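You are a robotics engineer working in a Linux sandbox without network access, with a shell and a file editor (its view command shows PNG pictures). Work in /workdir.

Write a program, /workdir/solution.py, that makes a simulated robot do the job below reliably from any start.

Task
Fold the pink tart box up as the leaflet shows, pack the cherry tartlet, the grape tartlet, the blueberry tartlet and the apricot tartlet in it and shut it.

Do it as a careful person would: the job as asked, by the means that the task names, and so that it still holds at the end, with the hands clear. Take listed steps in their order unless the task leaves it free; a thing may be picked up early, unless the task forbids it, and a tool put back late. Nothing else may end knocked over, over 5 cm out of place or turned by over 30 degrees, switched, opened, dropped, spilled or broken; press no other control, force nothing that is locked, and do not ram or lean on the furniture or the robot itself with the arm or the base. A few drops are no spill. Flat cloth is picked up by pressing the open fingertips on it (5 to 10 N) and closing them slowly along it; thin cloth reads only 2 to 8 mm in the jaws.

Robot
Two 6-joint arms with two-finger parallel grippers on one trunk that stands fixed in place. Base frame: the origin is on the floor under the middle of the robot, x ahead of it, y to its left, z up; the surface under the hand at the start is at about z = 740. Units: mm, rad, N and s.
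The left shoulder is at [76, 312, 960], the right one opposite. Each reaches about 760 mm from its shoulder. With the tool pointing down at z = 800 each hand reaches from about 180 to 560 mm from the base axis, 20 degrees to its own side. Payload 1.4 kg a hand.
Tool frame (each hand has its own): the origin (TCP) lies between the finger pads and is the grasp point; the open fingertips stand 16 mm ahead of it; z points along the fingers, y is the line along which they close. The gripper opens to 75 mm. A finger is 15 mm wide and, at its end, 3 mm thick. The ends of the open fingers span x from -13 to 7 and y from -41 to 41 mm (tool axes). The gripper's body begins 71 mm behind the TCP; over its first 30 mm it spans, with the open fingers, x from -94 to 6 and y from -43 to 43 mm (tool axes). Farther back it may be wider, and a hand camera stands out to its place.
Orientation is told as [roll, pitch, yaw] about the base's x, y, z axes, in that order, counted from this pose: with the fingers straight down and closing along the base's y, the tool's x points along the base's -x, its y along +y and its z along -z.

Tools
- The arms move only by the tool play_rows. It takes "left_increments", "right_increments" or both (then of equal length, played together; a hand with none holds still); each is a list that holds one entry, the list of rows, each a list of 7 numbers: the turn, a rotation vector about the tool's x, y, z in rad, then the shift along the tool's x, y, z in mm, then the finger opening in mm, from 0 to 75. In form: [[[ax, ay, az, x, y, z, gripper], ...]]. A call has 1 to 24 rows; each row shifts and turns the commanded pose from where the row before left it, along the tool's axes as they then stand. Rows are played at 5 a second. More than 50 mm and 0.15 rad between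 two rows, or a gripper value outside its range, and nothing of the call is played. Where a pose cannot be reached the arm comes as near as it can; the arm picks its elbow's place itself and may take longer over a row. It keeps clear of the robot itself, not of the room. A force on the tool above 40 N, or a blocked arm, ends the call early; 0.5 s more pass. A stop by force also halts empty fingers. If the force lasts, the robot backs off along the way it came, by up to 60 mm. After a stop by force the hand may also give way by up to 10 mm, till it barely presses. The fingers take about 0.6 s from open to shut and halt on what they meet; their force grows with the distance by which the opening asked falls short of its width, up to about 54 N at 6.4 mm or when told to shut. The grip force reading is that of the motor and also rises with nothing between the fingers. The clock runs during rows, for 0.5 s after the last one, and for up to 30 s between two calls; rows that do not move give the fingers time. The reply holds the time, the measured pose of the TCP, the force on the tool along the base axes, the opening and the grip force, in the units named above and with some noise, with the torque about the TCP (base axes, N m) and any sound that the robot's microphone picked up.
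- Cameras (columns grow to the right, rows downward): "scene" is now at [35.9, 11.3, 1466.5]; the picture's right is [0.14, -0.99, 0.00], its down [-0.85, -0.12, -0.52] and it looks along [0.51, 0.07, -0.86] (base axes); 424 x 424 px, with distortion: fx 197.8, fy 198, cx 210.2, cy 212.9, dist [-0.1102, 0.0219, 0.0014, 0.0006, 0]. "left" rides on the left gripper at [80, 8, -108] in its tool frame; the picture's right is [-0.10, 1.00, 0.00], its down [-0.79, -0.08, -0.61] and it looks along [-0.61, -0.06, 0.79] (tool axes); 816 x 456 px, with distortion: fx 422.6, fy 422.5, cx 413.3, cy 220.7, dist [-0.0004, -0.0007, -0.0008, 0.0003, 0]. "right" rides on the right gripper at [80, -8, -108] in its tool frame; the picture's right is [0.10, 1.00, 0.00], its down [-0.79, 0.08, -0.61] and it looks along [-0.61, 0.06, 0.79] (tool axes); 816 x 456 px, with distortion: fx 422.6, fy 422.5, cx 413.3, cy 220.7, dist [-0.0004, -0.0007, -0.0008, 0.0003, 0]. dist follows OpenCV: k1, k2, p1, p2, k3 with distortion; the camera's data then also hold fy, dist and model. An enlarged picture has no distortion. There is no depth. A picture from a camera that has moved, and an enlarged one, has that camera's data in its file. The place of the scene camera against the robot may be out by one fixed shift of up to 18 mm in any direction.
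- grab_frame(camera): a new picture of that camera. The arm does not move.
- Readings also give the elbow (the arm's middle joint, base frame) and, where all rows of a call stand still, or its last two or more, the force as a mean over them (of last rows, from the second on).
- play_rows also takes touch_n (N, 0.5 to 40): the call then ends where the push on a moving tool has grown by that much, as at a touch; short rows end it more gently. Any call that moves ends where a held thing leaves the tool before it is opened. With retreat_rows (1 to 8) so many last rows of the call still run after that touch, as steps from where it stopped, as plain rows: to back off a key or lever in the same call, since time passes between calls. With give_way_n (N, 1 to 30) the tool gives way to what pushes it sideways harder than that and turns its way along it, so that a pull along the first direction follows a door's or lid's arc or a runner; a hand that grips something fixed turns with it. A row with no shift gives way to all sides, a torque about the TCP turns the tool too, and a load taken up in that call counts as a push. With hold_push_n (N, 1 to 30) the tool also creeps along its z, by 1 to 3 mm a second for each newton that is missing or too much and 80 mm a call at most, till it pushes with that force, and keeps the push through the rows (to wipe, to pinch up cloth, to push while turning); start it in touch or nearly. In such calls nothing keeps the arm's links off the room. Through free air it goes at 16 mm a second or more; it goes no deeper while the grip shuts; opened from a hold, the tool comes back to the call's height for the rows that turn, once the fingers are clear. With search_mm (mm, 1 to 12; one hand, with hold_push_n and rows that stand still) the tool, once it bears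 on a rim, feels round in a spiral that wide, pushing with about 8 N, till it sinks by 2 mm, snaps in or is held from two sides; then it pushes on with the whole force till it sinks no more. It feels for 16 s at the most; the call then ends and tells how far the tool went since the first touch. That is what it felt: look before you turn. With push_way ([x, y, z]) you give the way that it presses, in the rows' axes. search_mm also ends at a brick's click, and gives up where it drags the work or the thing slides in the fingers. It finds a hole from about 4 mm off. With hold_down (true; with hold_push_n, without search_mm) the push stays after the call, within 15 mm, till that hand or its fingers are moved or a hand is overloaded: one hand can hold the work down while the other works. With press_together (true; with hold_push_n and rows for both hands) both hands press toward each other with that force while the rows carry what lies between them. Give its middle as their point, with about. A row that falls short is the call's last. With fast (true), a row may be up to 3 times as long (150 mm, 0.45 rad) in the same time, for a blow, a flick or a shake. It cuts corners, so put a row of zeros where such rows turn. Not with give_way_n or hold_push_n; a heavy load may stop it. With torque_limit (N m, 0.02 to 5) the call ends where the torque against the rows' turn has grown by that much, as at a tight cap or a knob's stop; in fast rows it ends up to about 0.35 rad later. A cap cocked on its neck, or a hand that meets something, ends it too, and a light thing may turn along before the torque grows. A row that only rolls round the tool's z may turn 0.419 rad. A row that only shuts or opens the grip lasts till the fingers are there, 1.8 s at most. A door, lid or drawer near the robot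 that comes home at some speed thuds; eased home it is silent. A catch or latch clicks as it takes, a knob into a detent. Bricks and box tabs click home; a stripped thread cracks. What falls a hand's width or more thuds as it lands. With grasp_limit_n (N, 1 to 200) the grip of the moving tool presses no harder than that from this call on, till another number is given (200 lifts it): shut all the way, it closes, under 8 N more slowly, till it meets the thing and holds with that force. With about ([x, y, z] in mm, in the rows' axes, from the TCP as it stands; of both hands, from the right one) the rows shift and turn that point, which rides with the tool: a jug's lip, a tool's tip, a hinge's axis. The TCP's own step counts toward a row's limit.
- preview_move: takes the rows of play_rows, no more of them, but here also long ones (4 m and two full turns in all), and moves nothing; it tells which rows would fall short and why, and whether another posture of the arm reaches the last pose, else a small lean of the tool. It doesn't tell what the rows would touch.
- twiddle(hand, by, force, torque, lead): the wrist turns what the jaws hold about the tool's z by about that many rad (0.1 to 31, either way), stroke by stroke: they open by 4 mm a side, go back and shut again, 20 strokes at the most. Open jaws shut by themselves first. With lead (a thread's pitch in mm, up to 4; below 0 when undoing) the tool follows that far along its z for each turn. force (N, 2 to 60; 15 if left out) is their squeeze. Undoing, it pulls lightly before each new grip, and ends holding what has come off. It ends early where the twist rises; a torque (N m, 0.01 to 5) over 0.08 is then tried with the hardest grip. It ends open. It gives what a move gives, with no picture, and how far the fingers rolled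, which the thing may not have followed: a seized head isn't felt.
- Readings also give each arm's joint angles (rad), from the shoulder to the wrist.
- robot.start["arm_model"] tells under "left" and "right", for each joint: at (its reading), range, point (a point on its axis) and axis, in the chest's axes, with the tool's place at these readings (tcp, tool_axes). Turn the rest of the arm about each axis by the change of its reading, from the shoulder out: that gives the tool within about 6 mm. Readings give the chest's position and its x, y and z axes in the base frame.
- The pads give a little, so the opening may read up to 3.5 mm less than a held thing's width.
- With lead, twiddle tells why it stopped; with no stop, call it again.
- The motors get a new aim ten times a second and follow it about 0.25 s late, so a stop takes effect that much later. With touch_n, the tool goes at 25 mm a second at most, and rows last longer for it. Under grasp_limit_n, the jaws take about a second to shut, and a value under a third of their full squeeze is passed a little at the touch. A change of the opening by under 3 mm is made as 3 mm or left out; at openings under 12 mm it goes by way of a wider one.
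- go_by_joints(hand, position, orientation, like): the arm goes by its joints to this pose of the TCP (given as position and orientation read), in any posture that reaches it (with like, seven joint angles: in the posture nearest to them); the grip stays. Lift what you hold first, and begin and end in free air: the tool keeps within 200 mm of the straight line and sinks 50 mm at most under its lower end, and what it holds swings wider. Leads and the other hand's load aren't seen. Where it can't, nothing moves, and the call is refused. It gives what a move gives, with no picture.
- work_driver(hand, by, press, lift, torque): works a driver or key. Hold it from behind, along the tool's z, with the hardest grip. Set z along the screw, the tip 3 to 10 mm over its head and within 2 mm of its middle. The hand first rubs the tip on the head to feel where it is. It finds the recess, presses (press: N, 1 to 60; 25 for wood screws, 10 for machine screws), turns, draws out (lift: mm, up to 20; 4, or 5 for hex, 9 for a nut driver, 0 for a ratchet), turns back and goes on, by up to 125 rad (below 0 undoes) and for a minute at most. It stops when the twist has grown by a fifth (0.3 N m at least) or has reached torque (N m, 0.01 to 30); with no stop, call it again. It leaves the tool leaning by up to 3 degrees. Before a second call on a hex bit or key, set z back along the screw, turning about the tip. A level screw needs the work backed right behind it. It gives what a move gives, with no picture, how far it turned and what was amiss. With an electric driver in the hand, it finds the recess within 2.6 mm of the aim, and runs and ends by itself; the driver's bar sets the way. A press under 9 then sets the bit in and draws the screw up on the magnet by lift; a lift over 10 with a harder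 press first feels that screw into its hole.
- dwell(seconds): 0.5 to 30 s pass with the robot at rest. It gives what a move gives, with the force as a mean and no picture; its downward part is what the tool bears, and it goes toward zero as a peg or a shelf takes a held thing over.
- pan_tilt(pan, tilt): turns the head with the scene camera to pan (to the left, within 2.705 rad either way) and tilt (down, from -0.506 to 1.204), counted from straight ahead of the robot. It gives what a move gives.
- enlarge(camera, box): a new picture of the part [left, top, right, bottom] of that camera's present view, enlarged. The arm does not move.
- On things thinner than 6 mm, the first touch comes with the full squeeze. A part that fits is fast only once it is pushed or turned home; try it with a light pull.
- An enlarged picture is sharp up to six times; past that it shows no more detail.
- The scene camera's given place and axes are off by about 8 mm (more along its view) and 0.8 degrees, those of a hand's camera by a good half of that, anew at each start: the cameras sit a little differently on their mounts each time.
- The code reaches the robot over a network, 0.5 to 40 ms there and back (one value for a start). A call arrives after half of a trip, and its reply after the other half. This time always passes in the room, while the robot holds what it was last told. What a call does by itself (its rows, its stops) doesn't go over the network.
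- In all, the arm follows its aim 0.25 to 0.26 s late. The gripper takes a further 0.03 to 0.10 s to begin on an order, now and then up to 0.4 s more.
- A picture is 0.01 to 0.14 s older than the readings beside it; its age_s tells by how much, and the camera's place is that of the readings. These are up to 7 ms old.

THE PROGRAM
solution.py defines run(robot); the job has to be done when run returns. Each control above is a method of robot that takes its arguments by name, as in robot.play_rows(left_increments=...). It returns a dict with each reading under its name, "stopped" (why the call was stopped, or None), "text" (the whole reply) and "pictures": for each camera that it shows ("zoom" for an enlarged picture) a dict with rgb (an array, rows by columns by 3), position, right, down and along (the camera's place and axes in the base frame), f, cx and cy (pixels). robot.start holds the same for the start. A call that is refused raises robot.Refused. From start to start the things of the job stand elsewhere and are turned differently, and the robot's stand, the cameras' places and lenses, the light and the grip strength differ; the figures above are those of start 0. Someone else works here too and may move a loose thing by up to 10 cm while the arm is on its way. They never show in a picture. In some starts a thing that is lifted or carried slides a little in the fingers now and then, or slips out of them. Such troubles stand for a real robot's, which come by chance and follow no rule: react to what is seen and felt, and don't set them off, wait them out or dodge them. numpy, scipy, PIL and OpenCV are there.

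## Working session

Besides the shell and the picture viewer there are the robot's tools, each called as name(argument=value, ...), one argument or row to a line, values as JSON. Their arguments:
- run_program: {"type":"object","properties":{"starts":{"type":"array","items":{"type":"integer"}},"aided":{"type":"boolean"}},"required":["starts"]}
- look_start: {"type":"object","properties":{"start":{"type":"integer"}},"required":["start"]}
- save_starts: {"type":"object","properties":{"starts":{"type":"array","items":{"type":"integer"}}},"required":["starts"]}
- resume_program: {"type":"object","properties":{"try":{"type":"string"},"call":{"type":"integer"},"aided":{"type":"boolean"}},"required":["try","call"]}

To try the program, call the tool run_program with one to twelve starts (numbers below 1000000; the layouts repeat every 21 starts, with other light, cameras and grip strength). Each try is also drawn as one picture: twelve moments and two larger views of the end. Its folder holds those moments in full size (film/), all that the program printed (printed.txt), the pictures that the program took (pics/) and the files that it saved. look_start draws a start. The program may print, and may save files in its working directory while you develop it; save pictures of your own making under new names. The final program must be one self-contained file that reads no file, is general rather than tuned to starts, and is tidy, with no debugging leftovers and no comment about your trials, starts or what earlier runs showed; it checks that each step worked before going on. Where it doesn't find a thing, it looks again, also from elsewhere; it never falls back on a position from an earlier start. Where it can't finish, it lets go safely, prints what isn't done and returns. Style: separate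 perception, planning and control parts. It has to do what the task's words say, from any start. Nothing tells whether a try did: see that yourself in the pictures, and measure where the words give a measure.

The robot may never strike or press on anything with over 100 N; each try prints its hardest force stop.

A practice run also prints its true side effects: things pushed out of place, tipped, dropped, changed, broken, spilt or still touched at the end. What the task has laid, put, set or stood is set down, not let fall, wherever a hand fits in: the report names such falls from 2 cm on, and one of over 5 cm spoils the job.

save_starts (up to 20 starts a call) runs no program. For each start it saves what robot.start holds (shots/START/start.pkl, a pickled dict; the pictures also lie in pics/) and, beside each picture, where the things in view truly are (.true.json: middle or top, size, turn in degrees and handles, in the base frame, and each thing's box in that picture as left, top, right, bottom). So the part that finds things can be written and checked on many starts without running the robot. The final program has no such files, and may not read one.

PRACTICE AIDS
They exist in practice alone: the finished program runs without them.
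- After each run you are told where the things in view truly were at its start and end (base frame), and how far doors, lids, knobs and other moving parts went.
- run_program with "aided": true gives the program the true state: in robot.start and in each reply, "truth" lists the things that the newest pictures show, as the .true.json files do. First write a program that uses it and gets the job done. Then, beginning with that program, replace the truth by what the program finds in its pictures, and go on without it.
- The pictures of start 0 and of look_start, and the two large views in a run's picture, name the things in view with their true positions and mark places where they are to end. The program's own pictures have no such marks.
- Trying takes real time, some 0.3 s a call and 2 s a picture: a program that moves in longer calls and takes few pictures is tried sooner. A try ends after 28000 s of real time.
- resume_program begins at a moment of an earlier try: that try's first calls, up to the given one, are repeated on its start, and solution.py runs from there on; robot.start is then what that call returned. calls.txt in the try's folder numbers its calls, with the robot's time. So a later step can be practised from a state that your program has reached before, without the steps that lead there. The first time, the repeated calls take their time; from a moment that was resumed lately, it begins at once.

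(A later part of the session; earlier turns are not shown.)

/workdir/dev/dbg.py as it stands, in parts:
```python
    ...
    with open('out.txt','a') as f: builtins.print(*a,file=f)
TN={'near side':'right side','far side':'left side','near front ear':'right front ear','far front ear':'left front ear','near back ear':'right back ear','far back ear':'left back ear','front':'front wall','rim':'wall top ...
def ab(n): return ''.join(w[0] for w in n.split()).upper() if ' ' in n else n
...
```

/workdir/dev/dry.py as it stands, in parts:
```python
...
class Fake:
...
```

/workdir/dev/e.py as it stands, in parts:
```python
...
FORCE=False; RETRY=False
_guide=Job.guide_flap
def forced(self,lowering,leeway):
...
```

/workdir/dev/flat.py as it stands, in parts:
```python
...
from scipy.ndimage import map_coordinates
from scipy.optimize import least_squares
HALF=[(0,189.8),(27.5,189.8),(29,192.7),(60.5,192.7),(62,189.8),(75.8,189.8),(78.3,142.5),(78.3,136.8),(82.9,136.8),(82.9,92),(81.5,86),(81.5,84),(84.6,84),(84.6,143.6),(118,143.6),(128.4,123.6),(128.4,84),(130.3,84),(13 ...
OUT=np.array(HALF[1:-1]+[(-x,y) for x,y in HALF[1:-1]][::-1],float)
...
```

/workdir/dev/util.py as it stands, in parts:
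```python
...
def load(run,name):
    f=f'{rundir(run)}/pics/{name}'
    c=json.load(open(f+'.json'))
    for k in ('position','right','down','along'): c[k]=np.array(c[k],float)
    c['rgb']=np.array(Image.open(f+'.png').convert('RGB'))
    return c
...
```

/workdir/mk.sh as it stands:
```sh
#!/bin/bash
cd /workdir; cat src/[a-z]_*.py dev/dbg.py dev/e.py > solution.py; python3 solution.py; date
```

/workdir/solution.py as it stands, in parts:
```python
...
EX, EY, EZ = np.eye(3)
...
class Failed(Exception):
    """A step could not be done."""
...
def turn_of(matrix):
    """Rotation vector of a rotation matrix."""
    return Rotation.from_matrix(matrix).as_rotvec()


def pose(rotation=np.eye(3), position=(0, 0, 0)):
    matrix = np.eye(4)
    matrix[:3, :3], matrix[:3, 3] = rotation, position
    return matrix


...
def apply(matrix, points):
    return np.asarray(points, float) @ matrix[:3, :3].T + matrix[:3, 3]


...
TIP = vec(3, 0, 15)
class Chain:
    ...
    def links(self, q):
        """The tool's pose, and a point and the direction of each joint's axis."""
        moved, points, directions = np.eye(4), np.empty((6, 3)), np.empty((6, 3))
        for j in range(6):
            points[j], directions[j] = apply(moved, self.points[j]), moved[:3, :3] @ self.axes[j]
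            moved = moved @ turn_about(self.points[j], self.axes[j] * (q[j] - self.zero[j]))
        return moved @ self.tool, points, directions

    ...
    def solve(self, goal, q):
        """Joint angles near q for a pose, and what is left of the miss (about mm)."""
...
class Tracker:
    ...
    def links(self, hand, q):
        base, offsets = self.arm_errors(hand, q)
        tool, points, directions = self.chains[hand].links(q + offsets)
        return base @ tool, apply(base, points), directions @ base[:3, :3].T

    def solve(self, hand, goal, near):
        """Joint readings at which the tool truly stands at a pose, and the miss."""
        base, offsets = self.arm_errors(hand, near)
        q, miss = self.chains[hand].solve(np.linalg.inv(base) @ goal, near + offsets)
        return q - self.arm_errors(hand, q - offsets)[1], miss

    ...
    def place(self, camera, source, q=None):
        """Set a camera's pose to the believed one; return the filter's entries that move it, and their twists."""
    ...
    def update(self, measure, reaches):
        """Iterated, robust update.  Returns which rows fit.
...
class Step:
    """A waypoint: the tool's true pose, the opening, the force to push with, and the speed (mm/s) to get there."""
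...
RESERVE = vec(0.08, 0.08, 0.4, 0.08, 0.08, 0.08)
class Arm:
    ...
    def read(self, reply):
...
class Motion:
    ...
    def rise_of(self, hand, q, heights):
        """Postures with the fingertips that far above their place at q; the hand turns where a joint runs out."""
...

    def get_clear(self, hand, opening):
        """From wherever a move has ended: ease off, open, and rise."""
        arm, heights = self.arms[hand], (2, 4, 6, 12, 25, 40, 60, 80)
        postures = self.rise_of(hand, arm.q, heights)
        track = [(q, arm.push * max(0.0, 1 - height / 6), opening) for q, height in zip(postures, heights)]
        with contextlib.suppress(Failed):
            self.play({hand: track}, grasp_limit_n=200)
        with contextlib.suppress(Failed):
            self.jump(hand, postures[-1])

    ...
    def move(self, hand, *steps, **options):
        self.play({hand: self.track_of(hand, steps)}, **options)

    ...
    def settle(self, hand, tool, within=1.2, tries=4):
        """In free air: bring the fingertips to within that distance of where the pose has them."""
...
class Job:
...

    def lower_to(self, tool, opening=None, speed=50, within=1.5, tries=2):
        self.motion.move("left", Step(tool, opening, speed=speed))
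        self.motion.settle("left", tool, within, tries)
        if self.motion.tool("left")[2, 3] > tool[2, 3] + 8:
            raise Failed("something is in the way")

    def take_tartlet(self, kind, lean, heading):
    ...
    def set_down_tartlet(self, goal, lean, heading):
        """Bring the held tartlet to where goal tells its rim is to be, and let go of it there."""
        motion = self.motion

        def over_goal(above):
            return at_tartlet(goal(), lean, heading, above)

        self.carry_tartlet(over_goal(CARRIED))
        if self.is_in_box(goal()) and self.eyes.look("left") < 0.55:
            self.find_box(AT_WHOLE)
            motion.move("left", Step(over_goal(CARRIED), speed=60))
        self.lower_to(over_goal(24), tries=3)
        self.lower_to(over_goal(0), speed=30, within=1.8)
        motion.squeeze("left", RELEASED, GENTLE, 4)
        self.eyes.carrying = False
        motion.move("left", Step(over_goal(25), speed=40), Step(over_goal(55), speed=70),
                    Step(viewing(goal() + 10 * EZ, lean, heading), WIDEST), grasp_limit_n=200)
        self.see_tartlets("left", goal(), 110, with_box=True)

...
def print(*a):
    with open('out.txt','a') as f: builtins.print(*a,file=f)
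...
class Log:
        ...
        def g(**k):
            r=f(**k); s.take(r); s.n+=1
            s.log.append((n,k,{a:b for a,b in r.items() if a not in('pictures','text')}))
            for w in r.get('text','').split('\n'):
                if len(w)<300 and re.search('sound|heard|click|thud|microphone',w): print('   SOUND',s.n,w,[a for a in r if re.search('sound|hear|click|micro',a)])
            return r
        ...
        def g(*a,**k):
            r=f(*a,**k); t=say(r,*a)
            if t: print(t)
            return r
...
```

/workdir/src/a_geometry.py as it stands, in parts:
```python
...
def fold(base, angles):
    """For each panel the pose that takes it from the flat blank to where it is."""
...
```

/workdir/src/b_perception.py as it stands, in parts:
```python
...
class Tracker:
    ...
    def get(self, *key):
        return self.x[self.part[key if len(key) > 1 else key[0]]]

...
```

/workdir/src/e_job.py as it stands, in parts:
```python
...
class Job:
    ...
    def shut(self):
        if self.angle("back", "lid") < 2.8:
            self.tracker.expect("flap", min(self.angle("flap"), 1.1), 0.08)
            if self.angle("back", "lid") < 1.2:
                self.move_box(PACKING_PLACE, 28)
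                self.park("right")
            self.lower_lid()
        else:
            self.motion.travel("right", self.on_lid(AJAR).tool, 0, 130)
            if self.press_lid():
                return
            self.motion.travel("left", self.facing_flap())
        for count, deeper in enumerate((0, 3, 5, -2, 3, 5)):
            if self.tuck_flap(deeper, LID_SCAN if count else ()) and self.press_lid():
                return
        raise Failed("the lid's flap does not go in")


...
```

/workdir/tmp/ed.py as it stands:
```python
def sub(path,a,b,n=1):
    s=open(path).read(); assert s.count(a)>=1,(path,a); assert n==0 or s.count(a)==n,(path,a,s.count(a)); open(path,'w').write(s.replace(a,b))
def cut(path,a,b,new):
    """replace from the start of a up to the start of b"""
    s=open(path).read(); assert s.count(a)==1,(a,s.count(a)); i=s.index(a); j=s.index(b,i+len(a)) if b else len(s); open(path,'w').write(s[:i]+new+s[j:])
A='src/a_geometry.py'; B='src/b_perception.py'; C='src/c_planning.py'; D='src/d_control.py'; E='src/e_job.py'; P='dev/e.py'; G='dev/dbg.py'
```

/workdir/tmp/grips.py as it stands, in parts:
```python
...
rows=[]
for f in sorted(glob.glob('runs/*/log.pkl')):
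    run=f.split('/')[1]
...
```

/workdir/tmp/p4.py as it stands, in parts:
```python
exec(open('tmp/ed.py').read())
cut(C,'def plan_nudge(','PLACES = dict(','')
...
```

```bash
cd /workdir && sed -n 1,152p src/a_geometry.py; grep -n "def solve" -A14 src/b_perception.py; grep -n "def links" -A14 src/b_perception.py; cat dev/dry.py
```

```text
"""Fold the pink tart box, pack the four tartlets in it and shut it.

Geometry describes the box and the arms.  Perception fits them, and the tartlets, to the pictures.
Planning turns that into waypoints, and Control takes the soft arms through them.  The job
runs the leaflet's steps in their order, and checks each one with the head's camera.

Units are mm, rad, N and s.  Box axes: x across the box (away from the robot), y towards its
front wall, z up from the table.  Panels are described as they lie in the flat blank.
"""
import contextlib
import itertools
import re

import cv2
import numpy as np
from scipy.ndimage import map_coordinates
from scipy.spatial.transform import Rotation

# ======================================================================================
# Geometry
# ======================================================================================

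TABLE = 740.0
EX, EY, EZ = np.eye(3)
HANDS = ("left", "right")
POINTING_DOWN = np.diag([-1.0, 1.0, -1.0])


class Failed(Exception):
    """A step could not be done."""


def vec(*values):
    return np.array(values, float)


def unit(v):
    v = np.asarray(v, float)
    return v / np.maximum(np.linalg.norm(v, axis=-1, keepdims=True), 1e-12)


def cross(a, b):
    return a[..., [1, 2, 0]] * b[..., [2, 0, 1]] - a[..., [2, 0, 1]] * b[..., [1, 2, 0]]


def turn(v):
    """Rotation matrix of a rotation vector."""
    return cv2.Rodrigues(np.asarray(v, float))[0]


def turn_of(matrix):
    """Rotation vector of a rotation matrix."""
    return Rotation.from_matrix(matrix).as_rotvec()


def pose(rotation=np.eye(3), position=(0, 0, 0)):
    matrix = np.eye(4)
    matrix[:3, :3], matrix[:3, 3] = rotation, position
    return matrix


def turn_about(point, v):
    rotation = turn(v)
    return pose(rotation, point - rotation @ point)


def apply(matrix, points):
    return np.asarray(points, float) @ matrix[:3, :3].T + matrix[:3, 3]


def axes(z, x):
    """Rotation with the given z axis and its x axis as near to x as can be."""
    z = unit(z)
    x = unit(np.asarray(x, float) - z * np.dot(x, z))
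    return np.stack([x, cross(z, x), z], 1)


def blend(a, b, share):
    """The pose that lies that share of the way from a to b."""
    rotation = a[:3, :3] @ turn(share * turn_of(a[:3, :3].T @ b[:3, :3]))
    return pose(rotation, a[:3, 3] + share * (b[:3, 3] - a[:3, 3]))


def hinge_twist(point, axis):
    """Motion (shift of the origin, turn) made by a unit turn about an axis through a point."""
    return np.concatenate([cross(point, axis), axis], -1)


def rigid_twists(point, frame=np.eye(3)):
    """Six twists: shifts along the frame's axes, then turns about them through the point."""
    return np.vstack([np.hstack([frame.T, np.zeros((3, 3))]), hinge_twist(point[None], frame.T)])


# ======================================================================================
# The box
# ======================================================================================

CARD = 3.0
HALF_WIDTH, HALF_LENGTH = 81.5, 86.5


class Panel:
    """One stiff piece of the blank.  Its outline starts and ends on the crease it hangs from."""

    def __init__(self, name, parent, pivot, axis, outline, creases=()):
        self.name, self.parent = name, parent
        self.pivot, self.axis = vec(*pivot, CARD / 2), vec(*axis, 0)
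        self.outline = np.array(outline, float)
        self.cuts = [(a, b) for i, (a, b) in enumerate(zip(self.outline, self.outline[1:])) if i not in creases]
        hull = cv2.convexHull(self.outline.astype(np.float32))[:, 0].astype(float)
        self.middle = hull.mean(0)
        normals = unit(np.roll(hull, -1, 0) - hull)[:, ::-1] * [1, -1]
        self.normals = normals * np.sign(((hull - self.middle) * normals).sum(1))[:, None]
        self.limits = (hull * self.normals).sum(1)

    def outside(self, points):
        """How far points of the blank's plane lie outside the panel (below 0 within it)."""
        return (points[..., :2] @ self.normals.T - self.limits).max(-1)


def make_panels():
    def mirrored(half):
        return half + [(-x, y) for x, y in half[::-1]]

    panels = [
        Panel("base", None, (0, 0), (0, 0), mirrored([(81.5, -86.5), (81.5, 86.5)]), range(3)),
        Panel("front", "base", (0, 86.5), (1, 0), mirrored([(81.5, 86.5), (82.9, 92), (82.9, 136.8)]), [0, 2, 4]),
        Panel("rim", "front", (0, 135.5), (1, 0), mirrored([(78.3, 135.5), (78.3, 142.5)]), range(3)),
        Panel("inner", "rim", (0, 142.5), (1, 0),
              mirrored([(78.3, 142.5), (75.8, 189.8), (62, 189.8), (60.5, 192.7), (29, 192.7), (27.5, 189.8)])),
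        Panel("back", "base", (0, -86.5), (-1, 0), mirrored([(81.7, -86.5), (81.7, -135.5)]), [1]),
        Panel("lid", "back", (0, -135.5), (-1, 0), mirrored([(77.7, -135.5), (77.7, -298.5)]), range(3)),
        Panel("flap", "lid", (0, -298.5), (-1, 0), mirrored([(72, -298.5), (61, -340)]))]
    for side, s in (("far", 1), ("near", -1)):
        def placed(points):
            return [(s * x, y) for x, y in points]

        panels += [
            Panel(f"{side} side", "base", (s * 81.5, 0), (0, -s),
                  placed([(81.5, 84), (130.3, 84), (130.3, -84), (81.5, -84)]), [0, 2]),
            Panel(f"{side} front ear", f"{side} side", (0, 83.5), (1, 0),
                  placed([(84.6, 83.5), (84.6, 143.6), (118, 143.6), (128.4, 123.6), (128.4, 83.5)])),
            Panel(f"{side} back ear", f"{side} side", (0, -83.5), (-1, 0),
                  placed([(85, -83.5), (85, -139.4), (119, -139.4), (128.7, -119.5), (128.7, -83.5)])),
            Panel(f"{side} wing", "lid", (s * 77, 0), (0, -s),
                  placed([(77.7, -142), (85, -144), (93, -150.5), (101, -159), (109, -171), (118.3, -186.5),
                          (118.3, -276.3), (77.7, -291.5)]))]
    return {panel.name: panel for panel in panels}


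PANELS = make_panels()
HINGES = [name for name in PANELS if name != "base"]
396:    def solve(self, hand, goal, near):
397-        """Joint readings at which the tool truly stands at a pose, and the miss."""
398-        base, offsets = self.arm_errors(hand, near)
399-        q, miss = self.chains[hand].solve(np.linalg.inv(base) @ goal, near + offsets)
400-        return q - self.arm_errors(hand, q - offsets)[1], miss
401-
402-    def mount(self, hand):
403-        s = 1 if hand == "left" else -1
404-        error = self.get(hand, "mount")
405-        rotation = axes((-0.609, -0.06 * s, 0.791), (-0.097 * s, 0.995, 0))
406-        return pose(turn(error[3:]) @ rotation, vec(80, 8 * s, -108) + error[:3])
407-
408-    def place(self, camera, source, q=None):
409-        """Set a camera's pose to the believed one; return the filter's entries that move it, and their twists."""
410-        if source == "head":
391:    def links(self, hand, q):
392-        base, offsets = self.arm_errors(hand, q)
393-        tool, points, directions = self.chains[hand].links(q + offsets)
394-        return base @ tool, apply(base, points), directions @ base[:3, :3].T
395-
396-    def solve(self, hand, goal, near):
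397-        """Joint readings at which the tool truly stands at a pose, and the miss."""
398-        base, offsets = self.arm_errors(hand, near)
399-        q, miss = self.chains[hand].solve(np.linalg.inv(base) @ goal, near + offsets)
400-        return q - self.arm_errors(hand, q - offsets)[1], miss
401-
402-    def mount(self, hand):
403-        s = 1 if hand == "left" else -1
404-        error = self.get(hand, "mount")
405-        rotation = axes((-0.609, -0.06 * s, 0.791), (-0.097 * s, 0.995, 0))
"""Kinematic dry run of solution.py: python3 dev/dry.py START"""
import sys,os,json,pickle,runpy,numpy as np
from scipy.spatial.transform import Rotation
def truth_of(n):
    t=json.load(open(f'/workdir/shots/{n}/pics/000_scene.true.json'))
    return t if isinstance(t,list) else [v for v in t.values() if isinstance(v,list)][0]
class Fake:
    class Refused(Exception): pass
    dry=True
    def __init__(s,n,G):
        s.G=G; s.start=pickle.load(open(f'/workdir/shots/{n}/start.pkl','rb')); s.start['truth']=truth_of(n); s.start['truth']+=[dict(name=v,now=0.) for v in ('pink tart box '+x for x in G['TN'].values()) if v not in [t['name'] for t in s.start['truth']]]
        s.ch={h:G['Chain'](s.start,h) for h in G['HANDS']}; s.q={h:c.zero.copy() for h,c in s.ch.items()}
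        s.cmd={h:s.ch[h].forward(s.q[h]) for h in s.q}; s.op={h:75. for h in s.q}; s.qc=dict(s.q); s.t=0
    def reply(s):
        r=dict(s.start); r['clock']=s.t
        for h in s.q:
            T=s.ch[h].forward(s.q[h]); r[h+'_position']=T[:3,3].tolist(); r[h+'_orientation']=Rotation.from_matrix(T[:3,:3]@s.G['POINTING_DOWN']).as_euler('xyz').tolist()
            r[h+'_joint angles']=np.insert(s.q[h],2,0).tolist(); r[h+'_opening']=s.op[h]; r[h+'_grip_force']=4.
        r['pictures']=dict(r['pictures'],zoom=r['pictures']['scene']); r['stopped']=None; r['heard']='click'
        return r
    lim=200
    def play_rows(s,**k):
        s.lim=k.get('grasp_limit_n',s.lim)
        for h in s.q:
            rows=k.get(h+'_increments')
            if rows:
                assert 1<=len(rows[0])<=24
                for row in rows[0]:
                    assert np.linalg.norm(row[:3])<=0.15 and np.linalg.norm(row[3:6])<=50 and 0<=row[6]<=75,row
                    s.cmd[h]=s.cmd[h]@s.G['pose'](s.G['turn'](row[:3]),row[3:6]); s.qc[h]=s.ch[h].solve(s.cmd[h],np.maximum(s.qc[h],[-9,-9,0.3,-9,-9,-9]))[0]; s.q[h]=np.clip(s.q[h],s.qc[h]-[0.005,0.019,0.008,0.012,0.0145,0.012],s.qc[h]+[0.005,0.025,0.018,0.014,0.0145,0.012]); s.op[h]=max(row[6],{20:40,2:47.5}.get(s.lim,0))
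                n=len(rows[0])
        s.t+=0.5+0.2*n
        return s.reply()
    def low(s,tool,op,mg):
        G=s.G
        if 'pts' not in s.__dict__: s.pts=np.vstack([[(x,y,z) for x in np.linspace(-94,6,5) for y in (-43,43) for z in range(-131,-70,10)],[(x,y,z) for x in (60,102) for y in (-31,31) for z in (-95,-125)]]); s.lows={}
        P=G['apply'](tool,np.vstack([s.pts,G['finger_points'](op)[::4]])); import traceback
        who=[f.name for f in traceback.extract_stack()]; who='/'.join(w for w in who[who.index('exp')+1:-2] if w not in('move','follow','<listcomp>'))
        s.__dict__.setdefault('tk',{}); s.tk[who]=min(s.tk.get(who,999),G['apply'](tool,G['HAND_HULL'])[:,0].min())
        s.__dict__.setdefault('mg',{}); s.mg[who]=min(s.mg.get(who,9),mg)
        for lim in (0,40):
            z=P[P[:,1]>lim,2].min(initial=999)-740; s.lows[who,lim]=min(s.lows.get((who,lim),999),z)
    def go_by_joints(s,hand,position,orientation,like):
        s.qc[hand]=s.q[hand]=np.delete(like,2); s.cmd[hand]=s.ch[hand].forward(s.q[hand]); s.t+=3; return s.reply()
    def __getattr__(s,n): return lambda **k: s.reply()
if __name__=='__main__':
    os.makedirs('/workdir/tmp/dry',exist_ok=True); os.chdir('/workdir/tmp/dry')
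    G=runpy.run_path('/workdir/solution.py')
    for n in sys.argv[1:]:
        if os.path.exists('out.txt'): os.remove('out.txt')
        F=Fake(int(n),G); b=[t for t in F.start['truth'] if t['name']=='pink tart box'][0]['centre']; G['run'].__globals__['find_box']=lambda *c:([397,-188,0],1)
        try: G['run'](F); print(n,'ok',round(F.t),'s; lowest over y>0/35:',*(f'{k[0]} {v:.0f}/{F.lows[k[0],40]:.0f}' for k,v in F.lows.items() if k[1]==0 and v<45),'\n margins',*(f'{k} {v:.2f}' for k,v in F.mg.items() if v<0.15),'\n trunk',*(f'{k} {v:.0f}' for k,v in F.tk.items() if v<165 and 'pack' in k)); os.system("grep -E 'grasp|Packing|Moving' out.txt")
        except G['Failed'] as e:
            import traceback; print(n,'FAILED',e,[f.lineno for f in traceback.extract_tb(e.__traceback__)], traceback.extract_tb(e.__traceback__)[2].line[:150])
```

```bash
cd /workdir && sed -n 152,230p src/a_geometry.py; grep -n "rise_of" src/*.py
```

```text
HINGES = [name for name in PANELS if name != "base"]
HELD_BY_TABS = ("front", "rim", "inner", "near side", "far side", "near front ear", "far front ear")

TARTLETS = ("cherry", "grape", "blueberry", "apricot")
TART_RADIUS, TART_HEIGHT, TART_TAPER, BOARD = 26.3, 19.0, 0.35, 12.0


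def lineage(name):
    """The hinges that move a panel."""
    return [] if name == "base" else lineage(PANELS[name].parent) + [name]


def fold(base, angles):
    """For each panel the pose that takes it from the flat blank to where it is."""
    poses = {"base": base}
    for name in HINGES:
        panel = PANELS[name]
        poses[name] = poses[panel.parent] @ turn_about(panel.pivot, panel.axis * angles.get(name, 0.0))
    return poses


# ======================================================================================
# The arms
# ======================================================================================

TIP = vec(3, 0, 15)


class Chain:
    """Kinematics of one arm.  Poses are those of the TCP."""

    USED = [0, 1, 3, 4, 5, 6]

    def __init__(self, start, hand):
        model = start["arm_model"][hand]
        chest = vec(*start["chest position"])
        self.zero = vec(*model["at"])[self.USED]
        self.low, self.high = np.array(model["range"])[self.USED].T
        self.points = np.array(model["point"])[self.USED] + chest
        self.axes = unit(np.array(model["axis"])[self.USED])
        self.tool = pose(axes(model["tool_axes"][2], model["tool_axes"][0]), model["tcp"] + chest)

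    def links(self, q):
        """The tool's pose, and a point and the direction of each joint's axis."""
        moved, points, directions = np.eye(4), np.empty((6, 3)), np.empty((6, 3))
        for j in range(6):
            points[j], directions[j] = apply(moved, self.points[j]), moved[:3, :3] @ self.axes[j]
            moved = moved @ turn_about(self.points[j], self.axes[j] * (q[j] - self.zero[j]))
        return moved @ self.tool, points, directions

    def forward(self, q):
        return self.links(q)[0]

    def solve(self, goal, q):
        """Joint angles near q for a pose, and what is left of the miss (about mm)."""
        q = np.array(q, float)
        for _ in range(40):
            tool, points, directions = self.links(q)
            miss = np.r_[(goal[:3, 3] - tool[:3, 3]) / 200, turn_of(goal[:3, :3] @ tool[:3, :3].T)]
            if np.abs(miss).max() < 5e-5:
                break
            jacobian = np.vstack([cross(directions, tool[:3, 3] - points).T / 200, directions.T])
            step = np.linalg.solve(jacobian.T @ jacobian + 1e-4 * np.eye(6), jacobian.T @ miss)
            q = q + step * min(1.0, 0.4 / np.abs(step).max())
        return q, 200 * np.linalg.norm(miss)

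    def guess(self, goal):
        """A posture from which solve finds the usual, elbow-up solution."""
        dx, dy = goal[:2, 3] - self.points[0, :2]
        return vec(np.arctan2(dy, dx) * self.axes[0, 2], 0.8, 1.3, 0.6, 1.57, 0.0)

    def margin(self, q):
        """How far the nearest joint is from its end."""
        return min((q - self.low).min(), (self.high - q).min())

    def torques(self, q, force, point=TIP, moment=(0, 0, 0)):
        """Joint torques (N m) that make a point of the tool push with a force, and twist with a moment."""
        tool, points, directions = self.links(q)
        return cross(directions, apply(tool, point) - points) @ force / 1000 + directions @ moment
src/d_control.py:184:    def rise_of(self, hand, q, heights):
src/d_control.py:198:        postures = self.rise_of(hand, arm.q, heights)
src/d_control.py:208:        postures = self.rise_of(hand, arm.q, -np.linspace(0, way, int(way / 6) + 2))
src/d_control.py:216:            return self.rise_of(hand, q, np.linspace(0, lacking, int(lacking / 18) + 2)[1:]) if lacking > 4 else []
```

```bash
cd /workdir && python3 - <<'X'
exec(open('tmp/ed.py').read())
sub(A,"from scipy.spatial.transform","from scipy.optimize import least_squares\nfrom scipy.spatial.transform")
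cut(D,"    def rise_of(","    def get_clear(",'''    def rise_of(self, hand, q, heights):
        """Postures with the fingertips that far above their place at q; the hand turns where a joint runs out."""
        chain, first, postures = self.arms[hand].chain, self.tracker.links(hand, q)[0], []
        bounds = chain.low + RESERVE, chain.high - 0.08

        def misfit(joints, height):
            tool = self.tracker.links(hand, joints)[0]
            return np.r_[(apply(tool, TIP) - apply(first, TIP) - height * EZ) * (1, 1, 4),
                         20 * turn_of(first[:3, :3].T @ tool[:3, :3])]

        for height in heights:
            q = least_squares(misfit, np.clip(q, *bounds), bounds=bounds, method="dogbox", xtol=1e-4, args=[height]).x
            postures.append(q)
        return postures

''')
sub(E,'''        self.lower_to(over_goal(0), speed=30, within=1.8)
''','''        self.land(over_goal(0))
''')
sub(E,'''    def lower_to(self, tool, opening=None, speed=50, within=1.5, tries=2):
        self.motion.move("left", Step(tool, opening, speed=speed))
        self.motion.settle("left", tool, within, tries)
        if self.motion.tool("left")[2, 3] > tool[2, 3] + 8:
            raise Failed("something is in the way")
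''','''    def lower_to(self, tool, opening=None, tries=2):
        self.motion.move("left", Step(tool, opening, speed=50))
        self.motion.settle("left", tool, 1.5, tries)
        if self.motion.tool("left")[2, 3] > tool[2, 3] + 8:
            raise Failed("something is in the way")

    def land(self, tool):
        """Lower the held tartlet onto its place.  One that has slid in the fingers lands early and is not pushed on."""
        self.motion.move("left", Step(tool, speed=30))
        if self.motion.tool("left")[2, 3] < tool[2, 3] + 5:
            self.motion.settle("left", tool, 1.8, 2)
        if self.motion.tool("left")[2, 3] > tool[2, 3] + 15:
            raise Failed("something is in the way")
''')
X
cat > tmp/rise.py <<'X'
import sys,os,runpy,time,pickle,numpy as np
sys.path.insert(0,'/workdir/dev'); import dry
os.chdir('/workdir/tmp/dry')
G=runpy.run_path('/workdir/solution.py'); g=G['run'].__globals__; globals().update({k:g[k] for k in('apply','TIP','EZ','pose','RESERVE','turn_of')})
def old(self, hand, q, heights):
    chain, tool, postures = self.arms[hand].chain, self.tracker.links(hand, q)[0], []
    for tip in apply(tool, TIP) + np.outer(heights, EZ):
        for _ in range(6):
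            q = self.tracker.solve(hand, pose(tool[:3, :3], tip - tool[:3, :3] @ TIP), q)[0]
            q = np.clip(q, chain.low + RESERVE, chain.high - 0.08)
            tool = self.tracker.links(hand, q)[0]
        postures.append(q)
    return postures
new=g['Motion'].rise_of; T=[0,0,0]
def both(self,hand,q,heights):
    t=time.time(); a=old(self,hand,q,heights); T[0]+=time.time()-t; t=time.time(); b=new(self,hand,q,heights); T[1]+=time.time()-t; T[2]+=1
    f=lambda q:self.tracker.links(hand,q)[0]
    if np.abs(np.array(a)-b).max()>0.005 or len(heights)==8:
        print(hand,q.round(2),round(heights[-1]),*(f"| {(apply(f(p[-1]),TIP)-apply(f(q),TIP)).round(1)} {np.linalg.norm(turn_of(f(p[-1])[:3,:3].T@f(q)[:3,:3])):.2f}" for p in (a,b)))
    return b
g['Motion'].rise_of=both
for n in sys.argv[1:]:
    F=dry.Fake(int(n),G); g['find_box']=lambda *c:([397,-188,0],1); G['run'](F)
print(T)
M=g['Motion'](F)
for q in ([0.942,1.11,0.688,1.223,1.566,0.29],[0.942,1.3,0.3,1.223,1.566,0.29],[0.5,0.8,1.3,1.55,1.57,0]):
    both(M,'left',np.array(q),(2,4,6,12,25,40,60,80))
print(M.arms['left'].chain.low,M.arms['left'].chain.high)
X
./mk.sh; timeout 550 python3 tmp/rise.py 5
```

```text
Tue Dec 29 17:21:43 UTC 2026
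[0.19279718399047852, 0.48511195182800293, 46]
left [0.94 1.11 0.69 1.22 1.57 0.29] 80 | [-20.9  28.7 -48.1] 0.22 | [-0.1  0.1 80. ] 0.06
left [0.94 1.3  0.3  1.22 1.57 0.29] 80 | [-26.8  36.8  62.1] 0.09 | [-0.1  0.1 80. ] 0.11
left [0.5  0.8  1.3  1.55 1.57 0.  ] 80 | [-0.  0. 80.] 0.36 | [-0.2  0.1 80. ] 0.35
[-2.58 -1.54  0.03 -1.54  0.03 -2.06] [3.02 2.06 3.05 1.54 3.11 2.06]
```

```bash
cd /workdir && for s in 196 197 199 200; do echo "=== $s"; awk '/tuck_flap/{q=1} q' runs/102_start$s/out.txt | grep -E "look#|guide_flap|slope|END|press_lid" | cut -c1-210 | sed -E 's/ g[0-9]+\/[0-9]+//g; s/guide_flap/gf/; s/ r\[[^]]*\] e(\[[^]]*\]) F\[[^]]*\]/ r\1/'; done
```

```text
=== 196
  look#633 l 0.90 98 err(5,3,-0) 
  look#647 l 0.67 70c err(5,3,-0) lid=66/73! flap=103/98
#648 gf l[28 80 56][-33 80 56] e[-2 2 -5] F[-3 6 -4] r[-2 -1 -0] | (377,-125,1)y0 lid=74 flap=99 
#649 gf l[28 93 50][-33 93 50] e[-2 13 -11] F[2 2 -6] r[-2 -1 -0] | lid=76 flap=83 
slope 0.269 False
  look#652 l 0.88 95c err(5,3,-0) lid=68/74 flap=58/60 score
  look#659 l 0.94 99 err(5,3,-0) back=91/85 lid=64/68 flap=58/60 score
  look#669 l 0.75 70c err(4,3,-0) back=91/85 lid=65/72!
#670 gf l[28 75 57][-32 75 58] e[-2 -1 -4] F[0 3 -7] r[2 -1 1] | (378,-136,1)y-2 lid=75 flap=104 
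#671 gf l[28 79 54][-32 79 54] e[-2 2 -7] F[4 -2 -5] r[2 -0 5] | lid=73 flap=104 
#672 gf l[-25 67 71][36 65 73] e[5 -14 11] F[2 -1 -2] r[-15 -11 -22] | (372,-144,1)y-2 lid=94 flap=86 
slope -0.020 True
  look#675 l 0.92 78 err(5,3,0) lid=91/92 flap=69/88! score
#676 press_lid r[-4 -9 -8] | back=88 lid=94 flap=85 
#677 press_lid r[1 -1 -1] | 
#678 press_lid r[-4 -2 -3] | 
#679 press_lid r[1 1 -0] | 
#681 press_lid r[5 -1 4] | 
  look#685 h 0.87 267c err(6,3,0) back=90/88 lid=92/94 score
END 685 1109.1 (377,-140,1)y-2 NS=90 FS=90 NFE=90 NBE=90 FBE=89 back=88 lid=94 NW=95 FW=90 
=== 197
  look#657 l 0.96 95 err(-7,3,0) 
  look#674 l 0.53 67c err(-6,10,2) back=90/85 lid=67/74! flap=103/96!
#675 gf l[-26 88 52][34 90 52] e[4 11 -9] F[3 1 -5] r[-8 -1 -4] | (388,-135,1)y-3 lid=78 flap=78 
slope 0.303 False
  look#678 l 0.91 95 err(-7,4,-0) back=90/85 lid=69/73 flap=58/60 score
  look#685 l 0.97 110 err(-8,3,1) back=90/85 lid=66/69 flap=58/60 score
  look#701 l 0.55 63c err(-7,3,1) lid=67/74!
#702 gf l[-30 78 54][31 79 55] e[1 3 -6] F[-5 6 -2] r[-4 4 2] | (390,-149,1)y-3 lid=76 flap=100 
#703 gf l[-30 79 55][30 79 55] e[0 1 -6] F[-1 1 -1] r[-6 3 -2] | (390,-150,1)y-3 lid=81 
#704 gf l[30 78 56][-30 79 57] e[-0 -1 -4] F[5 -4 -1] r[-21 -7 -23] | (381,-156,1)y-2 lid=95 flap=85 
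slope -0.024 True
  look#707 l 0.98 79 err(-7,2,0) lid=92/92 flap=105/88! score
#708 press_lid r[-8 -2 -5] | back=88 lid=95 flap=85 
#709 press_lid r[-1 -2 -0] | 
#710 press_lid r[-5 -3 -7] | 
#711 press_lid r[2 -0 3] | 
#712 press_lid r[-1 -1 -4] | 
#713 press_lid r[3 1 5] | 
#714 press_lid r[-2 1 -3] | 
#715 press_lid r[-5 -1 -0] | 
#716 press_lid r[-4 -1 -1] | flap=86 
#717 press_lid r[-3 2 -0] | (387,-152,1)y-2 lid=92 flap=88 
#718 press_lid r[1 1 0] | (389,-151,1)y-2 lid=94 flap=86 
#719 press_lid r[9 -1 4] | (390,-151,1)y-2 lid=95 flap=85 
#720 press_lid r[9 0 4] | back=89 lid=93 flap=87 
#721 press_lid r[9 1 4] | 
#722 press_lid r[7 1 3] | 
#723 press_lid r[6 1 3] | back=90 lid=92 flap=88 
#725 press_lid r[6 -2 6] | (389,-151,1)y-2 back=88 lid=95 flap=85 
  look#729 h 0.79 225c err(-6,2,-0) back=88/88 lid=93/95 score
END 729 1134.5 (389,-151,1)y-2 NS=90 FS=90 NFE=90 NBE=89 FBE=89 rim=91 back=88 lid=95 NW=94 FW=91 
=== 199
  look#647 l 0.89 92 err(2,1,0) NBE=86/90
  look#664 l 0.55 41c err(3,4,0) lid=68/73 flap=103/99 NBE=86/90
#665 gf l[26 83 53][-34 84 53] e[-4 5 -8] F[6 -1 -3] r[-4 -2 -3] | (387,-128,1)y0 flap=94 
#666 gf l[28 89 52][-33 89 53] e[-2 9 -9] F[3 -2 -3] r[-4 -2 -2] | (388,-127,1)y-1 lid=75 flap=91 
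slope 0.248 False
  look#669 l 0.91 93 err(3,1,1) lid=68/71 flap=62/64 NBE=86/90 score
  look#673 l 0.81 83c err(1,-0,0) lid=69/70 flap=63/64 NBE=86/90 score
  look#688 l 0.57 48c err(4,1,1) lid=67/74! flap=103/98 NBE=86/90
#689 gf l[27 80 55][-33 80 55] e[-3 4 -6] F[-4 7 0] r[-5 3 0] | (386,-132,1)y-1 lid=76 flap=97 
#690 gf l[30 82 55][-31 82 56] e[-1 5 -6] F[2 -2 -1] r[-8 1 -5] | (386,-134,2)y-1 lid=82 flap=95 
slope 0.218 True
  look#693 l 0.91 73 err(3,1,0) lid=88/91 flap=97/88! NBE=86/90 score
#694 press_lid r[-9 -7 -11] | (383,-137,1)y-1 lid=93 flap=86 
#695 press_lid r[1 -2 -3] | 
#696 press_lid r[1 -0 0] | 
#697 press_lid r[-3 -1 -5] | 
#698 press_lid r[-1 0 2] | 
#699 press_lid r[1 -4 1] | 
#700 press_lid r[3 -1 -0] | 
#701 press_lid r[0 1 -1] | 
#702 press_lid r[-2 3 3] | 
#703 press_lid r[-2 3 3] | 
#704 press_lid r[-1 3 3] | 
#705 press_lid r[-1 2 2] | 
#706 press_lid r[-1 5 2] | (383,-136,1)y-1 lid=92 flap=88 
#708 press_lid r[2 -1 0] | FBE=90 back=88 lid=94 flap=86 
  look#712 h 0.77 233c err(3,1,0) back=89/88 lid=93/94 score
END 712 1121.5 (383,-136,1)y-1 NS=90 FS=90 NFE=90 NBE=90 FBE=90 back=88 lid=94 NW=94 FW=89 
=== 200
  look#649 l 0.88 97 err(-2,0,0) 
  look#658 l 0.81 87c err(-1,1,1) 
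#659 gf l[-27 78 62][34 77 63] e[3 -1 1] F[0 2 -2] r[-7 -3 -12] | (380,-134,1)y-1 lid=79 flap=96 
slope 0.217 True
  look#662 l 0.82 78c err(2,5,0) lid=92/87 flap=105/91! score
#663 press_lid r[-7 -5 -8] | lid=92 flap=88 
#664 press_lid r[-6 -7 -7] | 
#665 press_lid r[3 -1 2] | 
#666 press_lid r[1 1 2] | 
#667 press_lid r[-3 0 -7] | lid=94 flap=85 
#668 press_lid r[-2 -1 -4] | 
#669 press_lid r[-0 -1 -2] | 
#670 press_lid r[-1 -1 0] | 
#671 press_lid r[-0 1 4] | lid=93 flap=87 
#672 press_lid r[-0 2 3] | lid=92 flap=88 
#673 press_lid r[-0 1 3] | 
#674 press_lid r[-0 1 2] | 
#675 press_lid r[0 1 2] | 
#677 press_lid r[7 -4 2] | (380,-134,1)y-1 FBE=90 back=88 lid=95 flap=85 
  look#681 h 0.88 274 err(-2,-1,-0) back=89/88 lid=93/95 score
END 681 1105.1 (380,-134,1)y-1 NS=90 FS=90 NFE=90 NBE=90 FBE=90 back=88 lid=95 NW=92 FW=90 
```

```bash
cd /workdir && cat > tmp/edge.py <<'X'
import sys,re,pickle,glob,runpy,numpy as np
G=runpy.run_path('src/a_geometry.py'); fold,apply=G['fold'],G['apply']
for d in sys.argv[1:]:
    L=pickle.load(open(d+'/log.pkl','rb')); out=open(d+'/out.txt').read(); out=out[out.index('tuck_flap')-20:]
    T={}; E={}
    for i,(n,k,r) in enumerate(L,1):
        T.update({t['name']:t for t in r.get('truth') or []})
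        try:
            a={k:np.radians(T['pink tart box '+v]['now']) for k,v in dict(back='back wall',lid='lid',flap='lid flap').items()}
            E[i]=apply(fold(np.eye(4),a)['flap'],(0,-340,0))[1:], T['pink tart box']['centre']
        except KeyError: pass
    s=''; first=True
    for line in out.split('\n'):
        m=re.match(r'#(\d+) guide_flap l\[.*?\]\[.*?\] e\[(.*?)\]',line)
        if m:
            i=int(m.group(1))
            if first: s+=f"  start({E[i-1][0][0]:.1f},{E[i-1][0][1]:.1f})"; first=False
            s+=f" ({E[i][0][0]:.1f},{E[i][0][1]:.1f}) ey{m.group(2).split()[1]}"
        if line.startswith('slope'): s+=' '+line[6:]; first=True
    print(d[-3:],s)
X
python3 tmp/edge.py runs/102_*
```

```text
189   start(69.1,78.0) (69.8,61.8) ey-1 (71.4,59.7) ey-0 (77.7,-4.9) ey-9 -0.027 True
190   start(71.4,70.2) (72.1,55.6) ey-1 (70.8,59.7) ey-1 (70.8,59.7) ey-4 (77.6,-4.4) ey-8 -0.038 True
191   start(72.2,75.2) (69.7,63.8) ey-1 (78.4,25.1) ey-3 0.112 True
192   start(69.4,76.4) (69.8,60.7) ey-2 (78.8,8.2) ey-7 0.062 True
193   start(70.5,76.3) (71.0,61.6) ey1 (77.5,22.9) ey-2 0.149 True
194   start(71.4,80.8) (66.0,69.3) ey-1 (78.6,19.1) ey-15 0.095 True
195   start(76.4,65.2) (70.8,61.6) ey-2 (79.8,20.2) ey-0 0.139 True
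196   start(78.0,56.6) (77.5,51.6) ey2 (88.4,49.0) ey13 0.269 False  start(70.1,73.9) (68.0,64.9) ey-1 (68.0,70.3) ey2 (77.6,11.1) ey-14 -0.020 True
197   start(74.3,68.0) (86.8,60.8) ey11 0.303 False  start(71.4,63.6) (73.1,58.8) ey3 (73.5,43.8) ey1 (77.7,5.7) ey-1 -0.024 True
198   start(72.8,66.2) (71.5,57.2) ey0 (71.0,56.4) ey-3 (77.6,-5.8) ey-10 -0.022 True
199   start(76.7,59.0) (79.8,58.6) ey5 (82.4,54.0) ey9 0.248 False  start(75.0,62.2) (76.2,56.4) ey4 (76.8,38.4) ey5 0.218 True
200   start(70.4,72.0) (78.7,38.9) ey-1 0.217 True
```

```bash
cd /workdir && python3 - <<'X'
exec(open('tmp/ed.py').read())
sub(E,"enumerate((0, 3, 5, -2, 3, 5))","enumerate((2, 4, 0, 6, -2, 3))")
X
cat > solution.py <<'X'
import pickle
FLOOR=None
def run(robot):
    L=pickle.load(open('/workdir/runs/102_start191/log.pkl','rb'))
    for i in (589,590,592,593,594,595,596,599,600):
        n,k,_=L[i-1]
        r=getattr(robot,n)(**k)
        t=[(t['centre'],t['tilt']) for t in r.get('truth') or [] if 'apricot' in t['name']]
        print(i,r['left_position'],r['left_opening'],r['left_grip_force'],t)
X
```

```text
(no output)
```

resume_program(
  try="102_start191",
  call=588,
  aided=true,
)

```text
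start 191: the program ran to its end; ended at 991 s after 9 calls; force stops 0; side effects: none; picture: runs/103_start191/film.png
truly, at the start (base frame, mm): pink tart box middle [460.0, -191.0, 742.0], turned 180.0 degrees; cherry tartlet middle [446.0, 250.0, 762.0], turned 151.0 degrees; pink tart box inside top [460.0, -193.0, 743.0], turned 180.0 degrees; grape tartlet middle [370.0, 292.0, 762.0], turned 174.0 degrees; blueberry tartlet middle [398.0, 163.0, 762.0], turned -163.0 degrees; apricot tartlet middle [323.0, 204.0, 762.0], turned -140.0 degrees; pink tart box right front ear middle [354.0, -79.0, 741.0], turned to 0.0 degrees (shut 90.0, open 0.0); pink tart box right side middle [354.0, -191.0, 742.0], turned to -0.0 degrees (shut 90.0, open 0.0); pink tart box front wall middle [460.0, -80.0, 741.0], turned to 0.0 degrees (shut 90.0, open 0.0); pink tart box wall top middle [460.0, -52.0, 741.0], turned to -0.0 degrees (shut 90.0, open 0.0); pink tart box inner wall middle [460.0, -25.0, 741.0], turned to -0.0 degrees (shut 90.0, open 0.0); pink tart box right back ear middle [354.0, -302.0, 742.0], turned to -0.0 degrees (shut 90.0, open 0.0); pastry board middle [384.0, 227.0, 746.0], turned 151.0 degrees; pink tart box back wall middle [460.0, -303.0, 742.0], turned to -0.0 degrees (shut 90.0, open 0.0); pink tart box left front ear middle [566.0, -79.0, 741.0], turned to 0.0 degrees (shut 90.0, open 0.0); pink tart box left side middle [566.0, -192.0, 742.0], turned to -0.0 degrees (shut 90.0, open 0.0)
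truly, at the end (base frame, mm): pink tart box middle [375.0, -126.0, 741.0], turned 179.0 degrees; cherry tartlet middle [401.0, -98.0, 753.0], turned 78.0 degrees; pink tart box inside top [375.0, -128.0, 743.0], turned 179.0 degrees; grape tartlet middle [346.0, -102.0, 753.0], turned 149.0 degrees; blueberry tartlet middle [338.0, -165.0, 753.0], turned 118.0 degrees; apricot tartlet middle [416.0, -170.0, 753.0], turned -146.0 degrees; pink tart box left side middle [456.0, -127.0, 766.0], turned to 89.6 degrees (shut 90.0, open 0.0); pink tart box left back ear middle [428.0, -210.0, 766.0], turned to 90.9 degrees (shut 90.0, open 0.0); pink tart box wall top middle [376.0, -43.0, 790.0], turned to 91.8 degrees (shut 90.0, open 0.0); pink tart box right back ear middle [320.0, -211.0, 766.0], turned to 85.9 degrees (shut 90.0, open 0.0); pink tart box back wall middle [373.0, -234.0, 755.0], turned to 33.0 degrees (shut 90.0, open 0.0); pink tart box right side middle [293.0, -125.0, 766.0], turned to 90.1 degrees (shut 90.0, open 0.0); pink tart box inner wall middle [375.0, -47.0, 766.0], turned to 87.4 degrees (shut 90.0, open 0.0); pink tart box front wall middle [376.0, -39.0, 766.0], turned to 89.4 degrees (shut 90.0, open 0.0); pink tart box left front ear middle [428.0, -43.0, 766.0], turned to 89.6 degrees (shut 90.0, open 0.0); pink tart box right front ear middle [323.0, -42.0, 766.0], turned to 89.6 degrees (shut 90.0, open 0.0)
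truly, parts that move: pink tart box right front ear turns from 90 (shut) to 0 (open) degrees: 0 at the start, -77 to 152.1 on the way, 89.6 at the end; pink tart box right side turns from 90 (shut) to 0 (open) degrees: -0 at the start, -0 to 160.4 on the way, 90.1 at the end; pink tart box front wall turns from 90 (shut) to 0 (open) degrees: 0 at the start, -0.1 to 91.3 on the way, 89.4 at the end; pink tart box wall top turns from 90 (shut) to 0 (open) degrees: -0 at the start, -0.2 to 98 on the way, 91.8 at the end; pink tart box inner wall turns from 90 (shut) to 0 (open) degrees: -0 at the start, -0 to 110.8 on the way, 87.4 at the end; pink tart box right back ear turns from 90 (shut) to 0 (open) degrees: -0 at the start, -77 to 151.2 on the way, 85.9 at the end; pink tart box back wall turns from 90 (shut) to 0 (open) degrees: -0 at the start, -0.9 to 33.3 on the way, 33 at the end; pink tart box left front ear turns from 90 (shut) to 0 (open) degrees: 0 at the start, -21 to 144.2 on the way, 89.6 at the end
589 [324.2, 211.9, 802.7] 41.0 7.7 [([329.0, 204.0, 787.0], 4)]
590 [409.5, -154.8, 829.4] 40.6 5.8 [([413.0, -166.0, 811.0], 4)]
592 [412.9, -157.7, 787.9] 40.6 6.0 [([415.0, -169.0, 770.0], 4)]
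593 [412.0, -159.0, 783.7] 40.6 5.9 [([414.0, -170.0, 765.0], 4)]
594 [410.9, -156.6, 783.5] 40.6 6.2 [([413.0, -168.0, 764.0], 4)]
595 [413.4, -157.9, 784.5] 40.6 6.6 [([415.0, -169.0, 765.0], 4)]
596 [412.6, -159.5, 772.3] 40.6 6.0 [([416.0, -170.0, 755.0], 4)]
599 [411.1, -157.9, 761.3] 57.6 0.1 [([416.0, -170.0, 753.0], 0)]
600 [395.4, -142.2, 836.5] 74.6 0.0 [([416.0, -170.0, 753.0], 0)]
```

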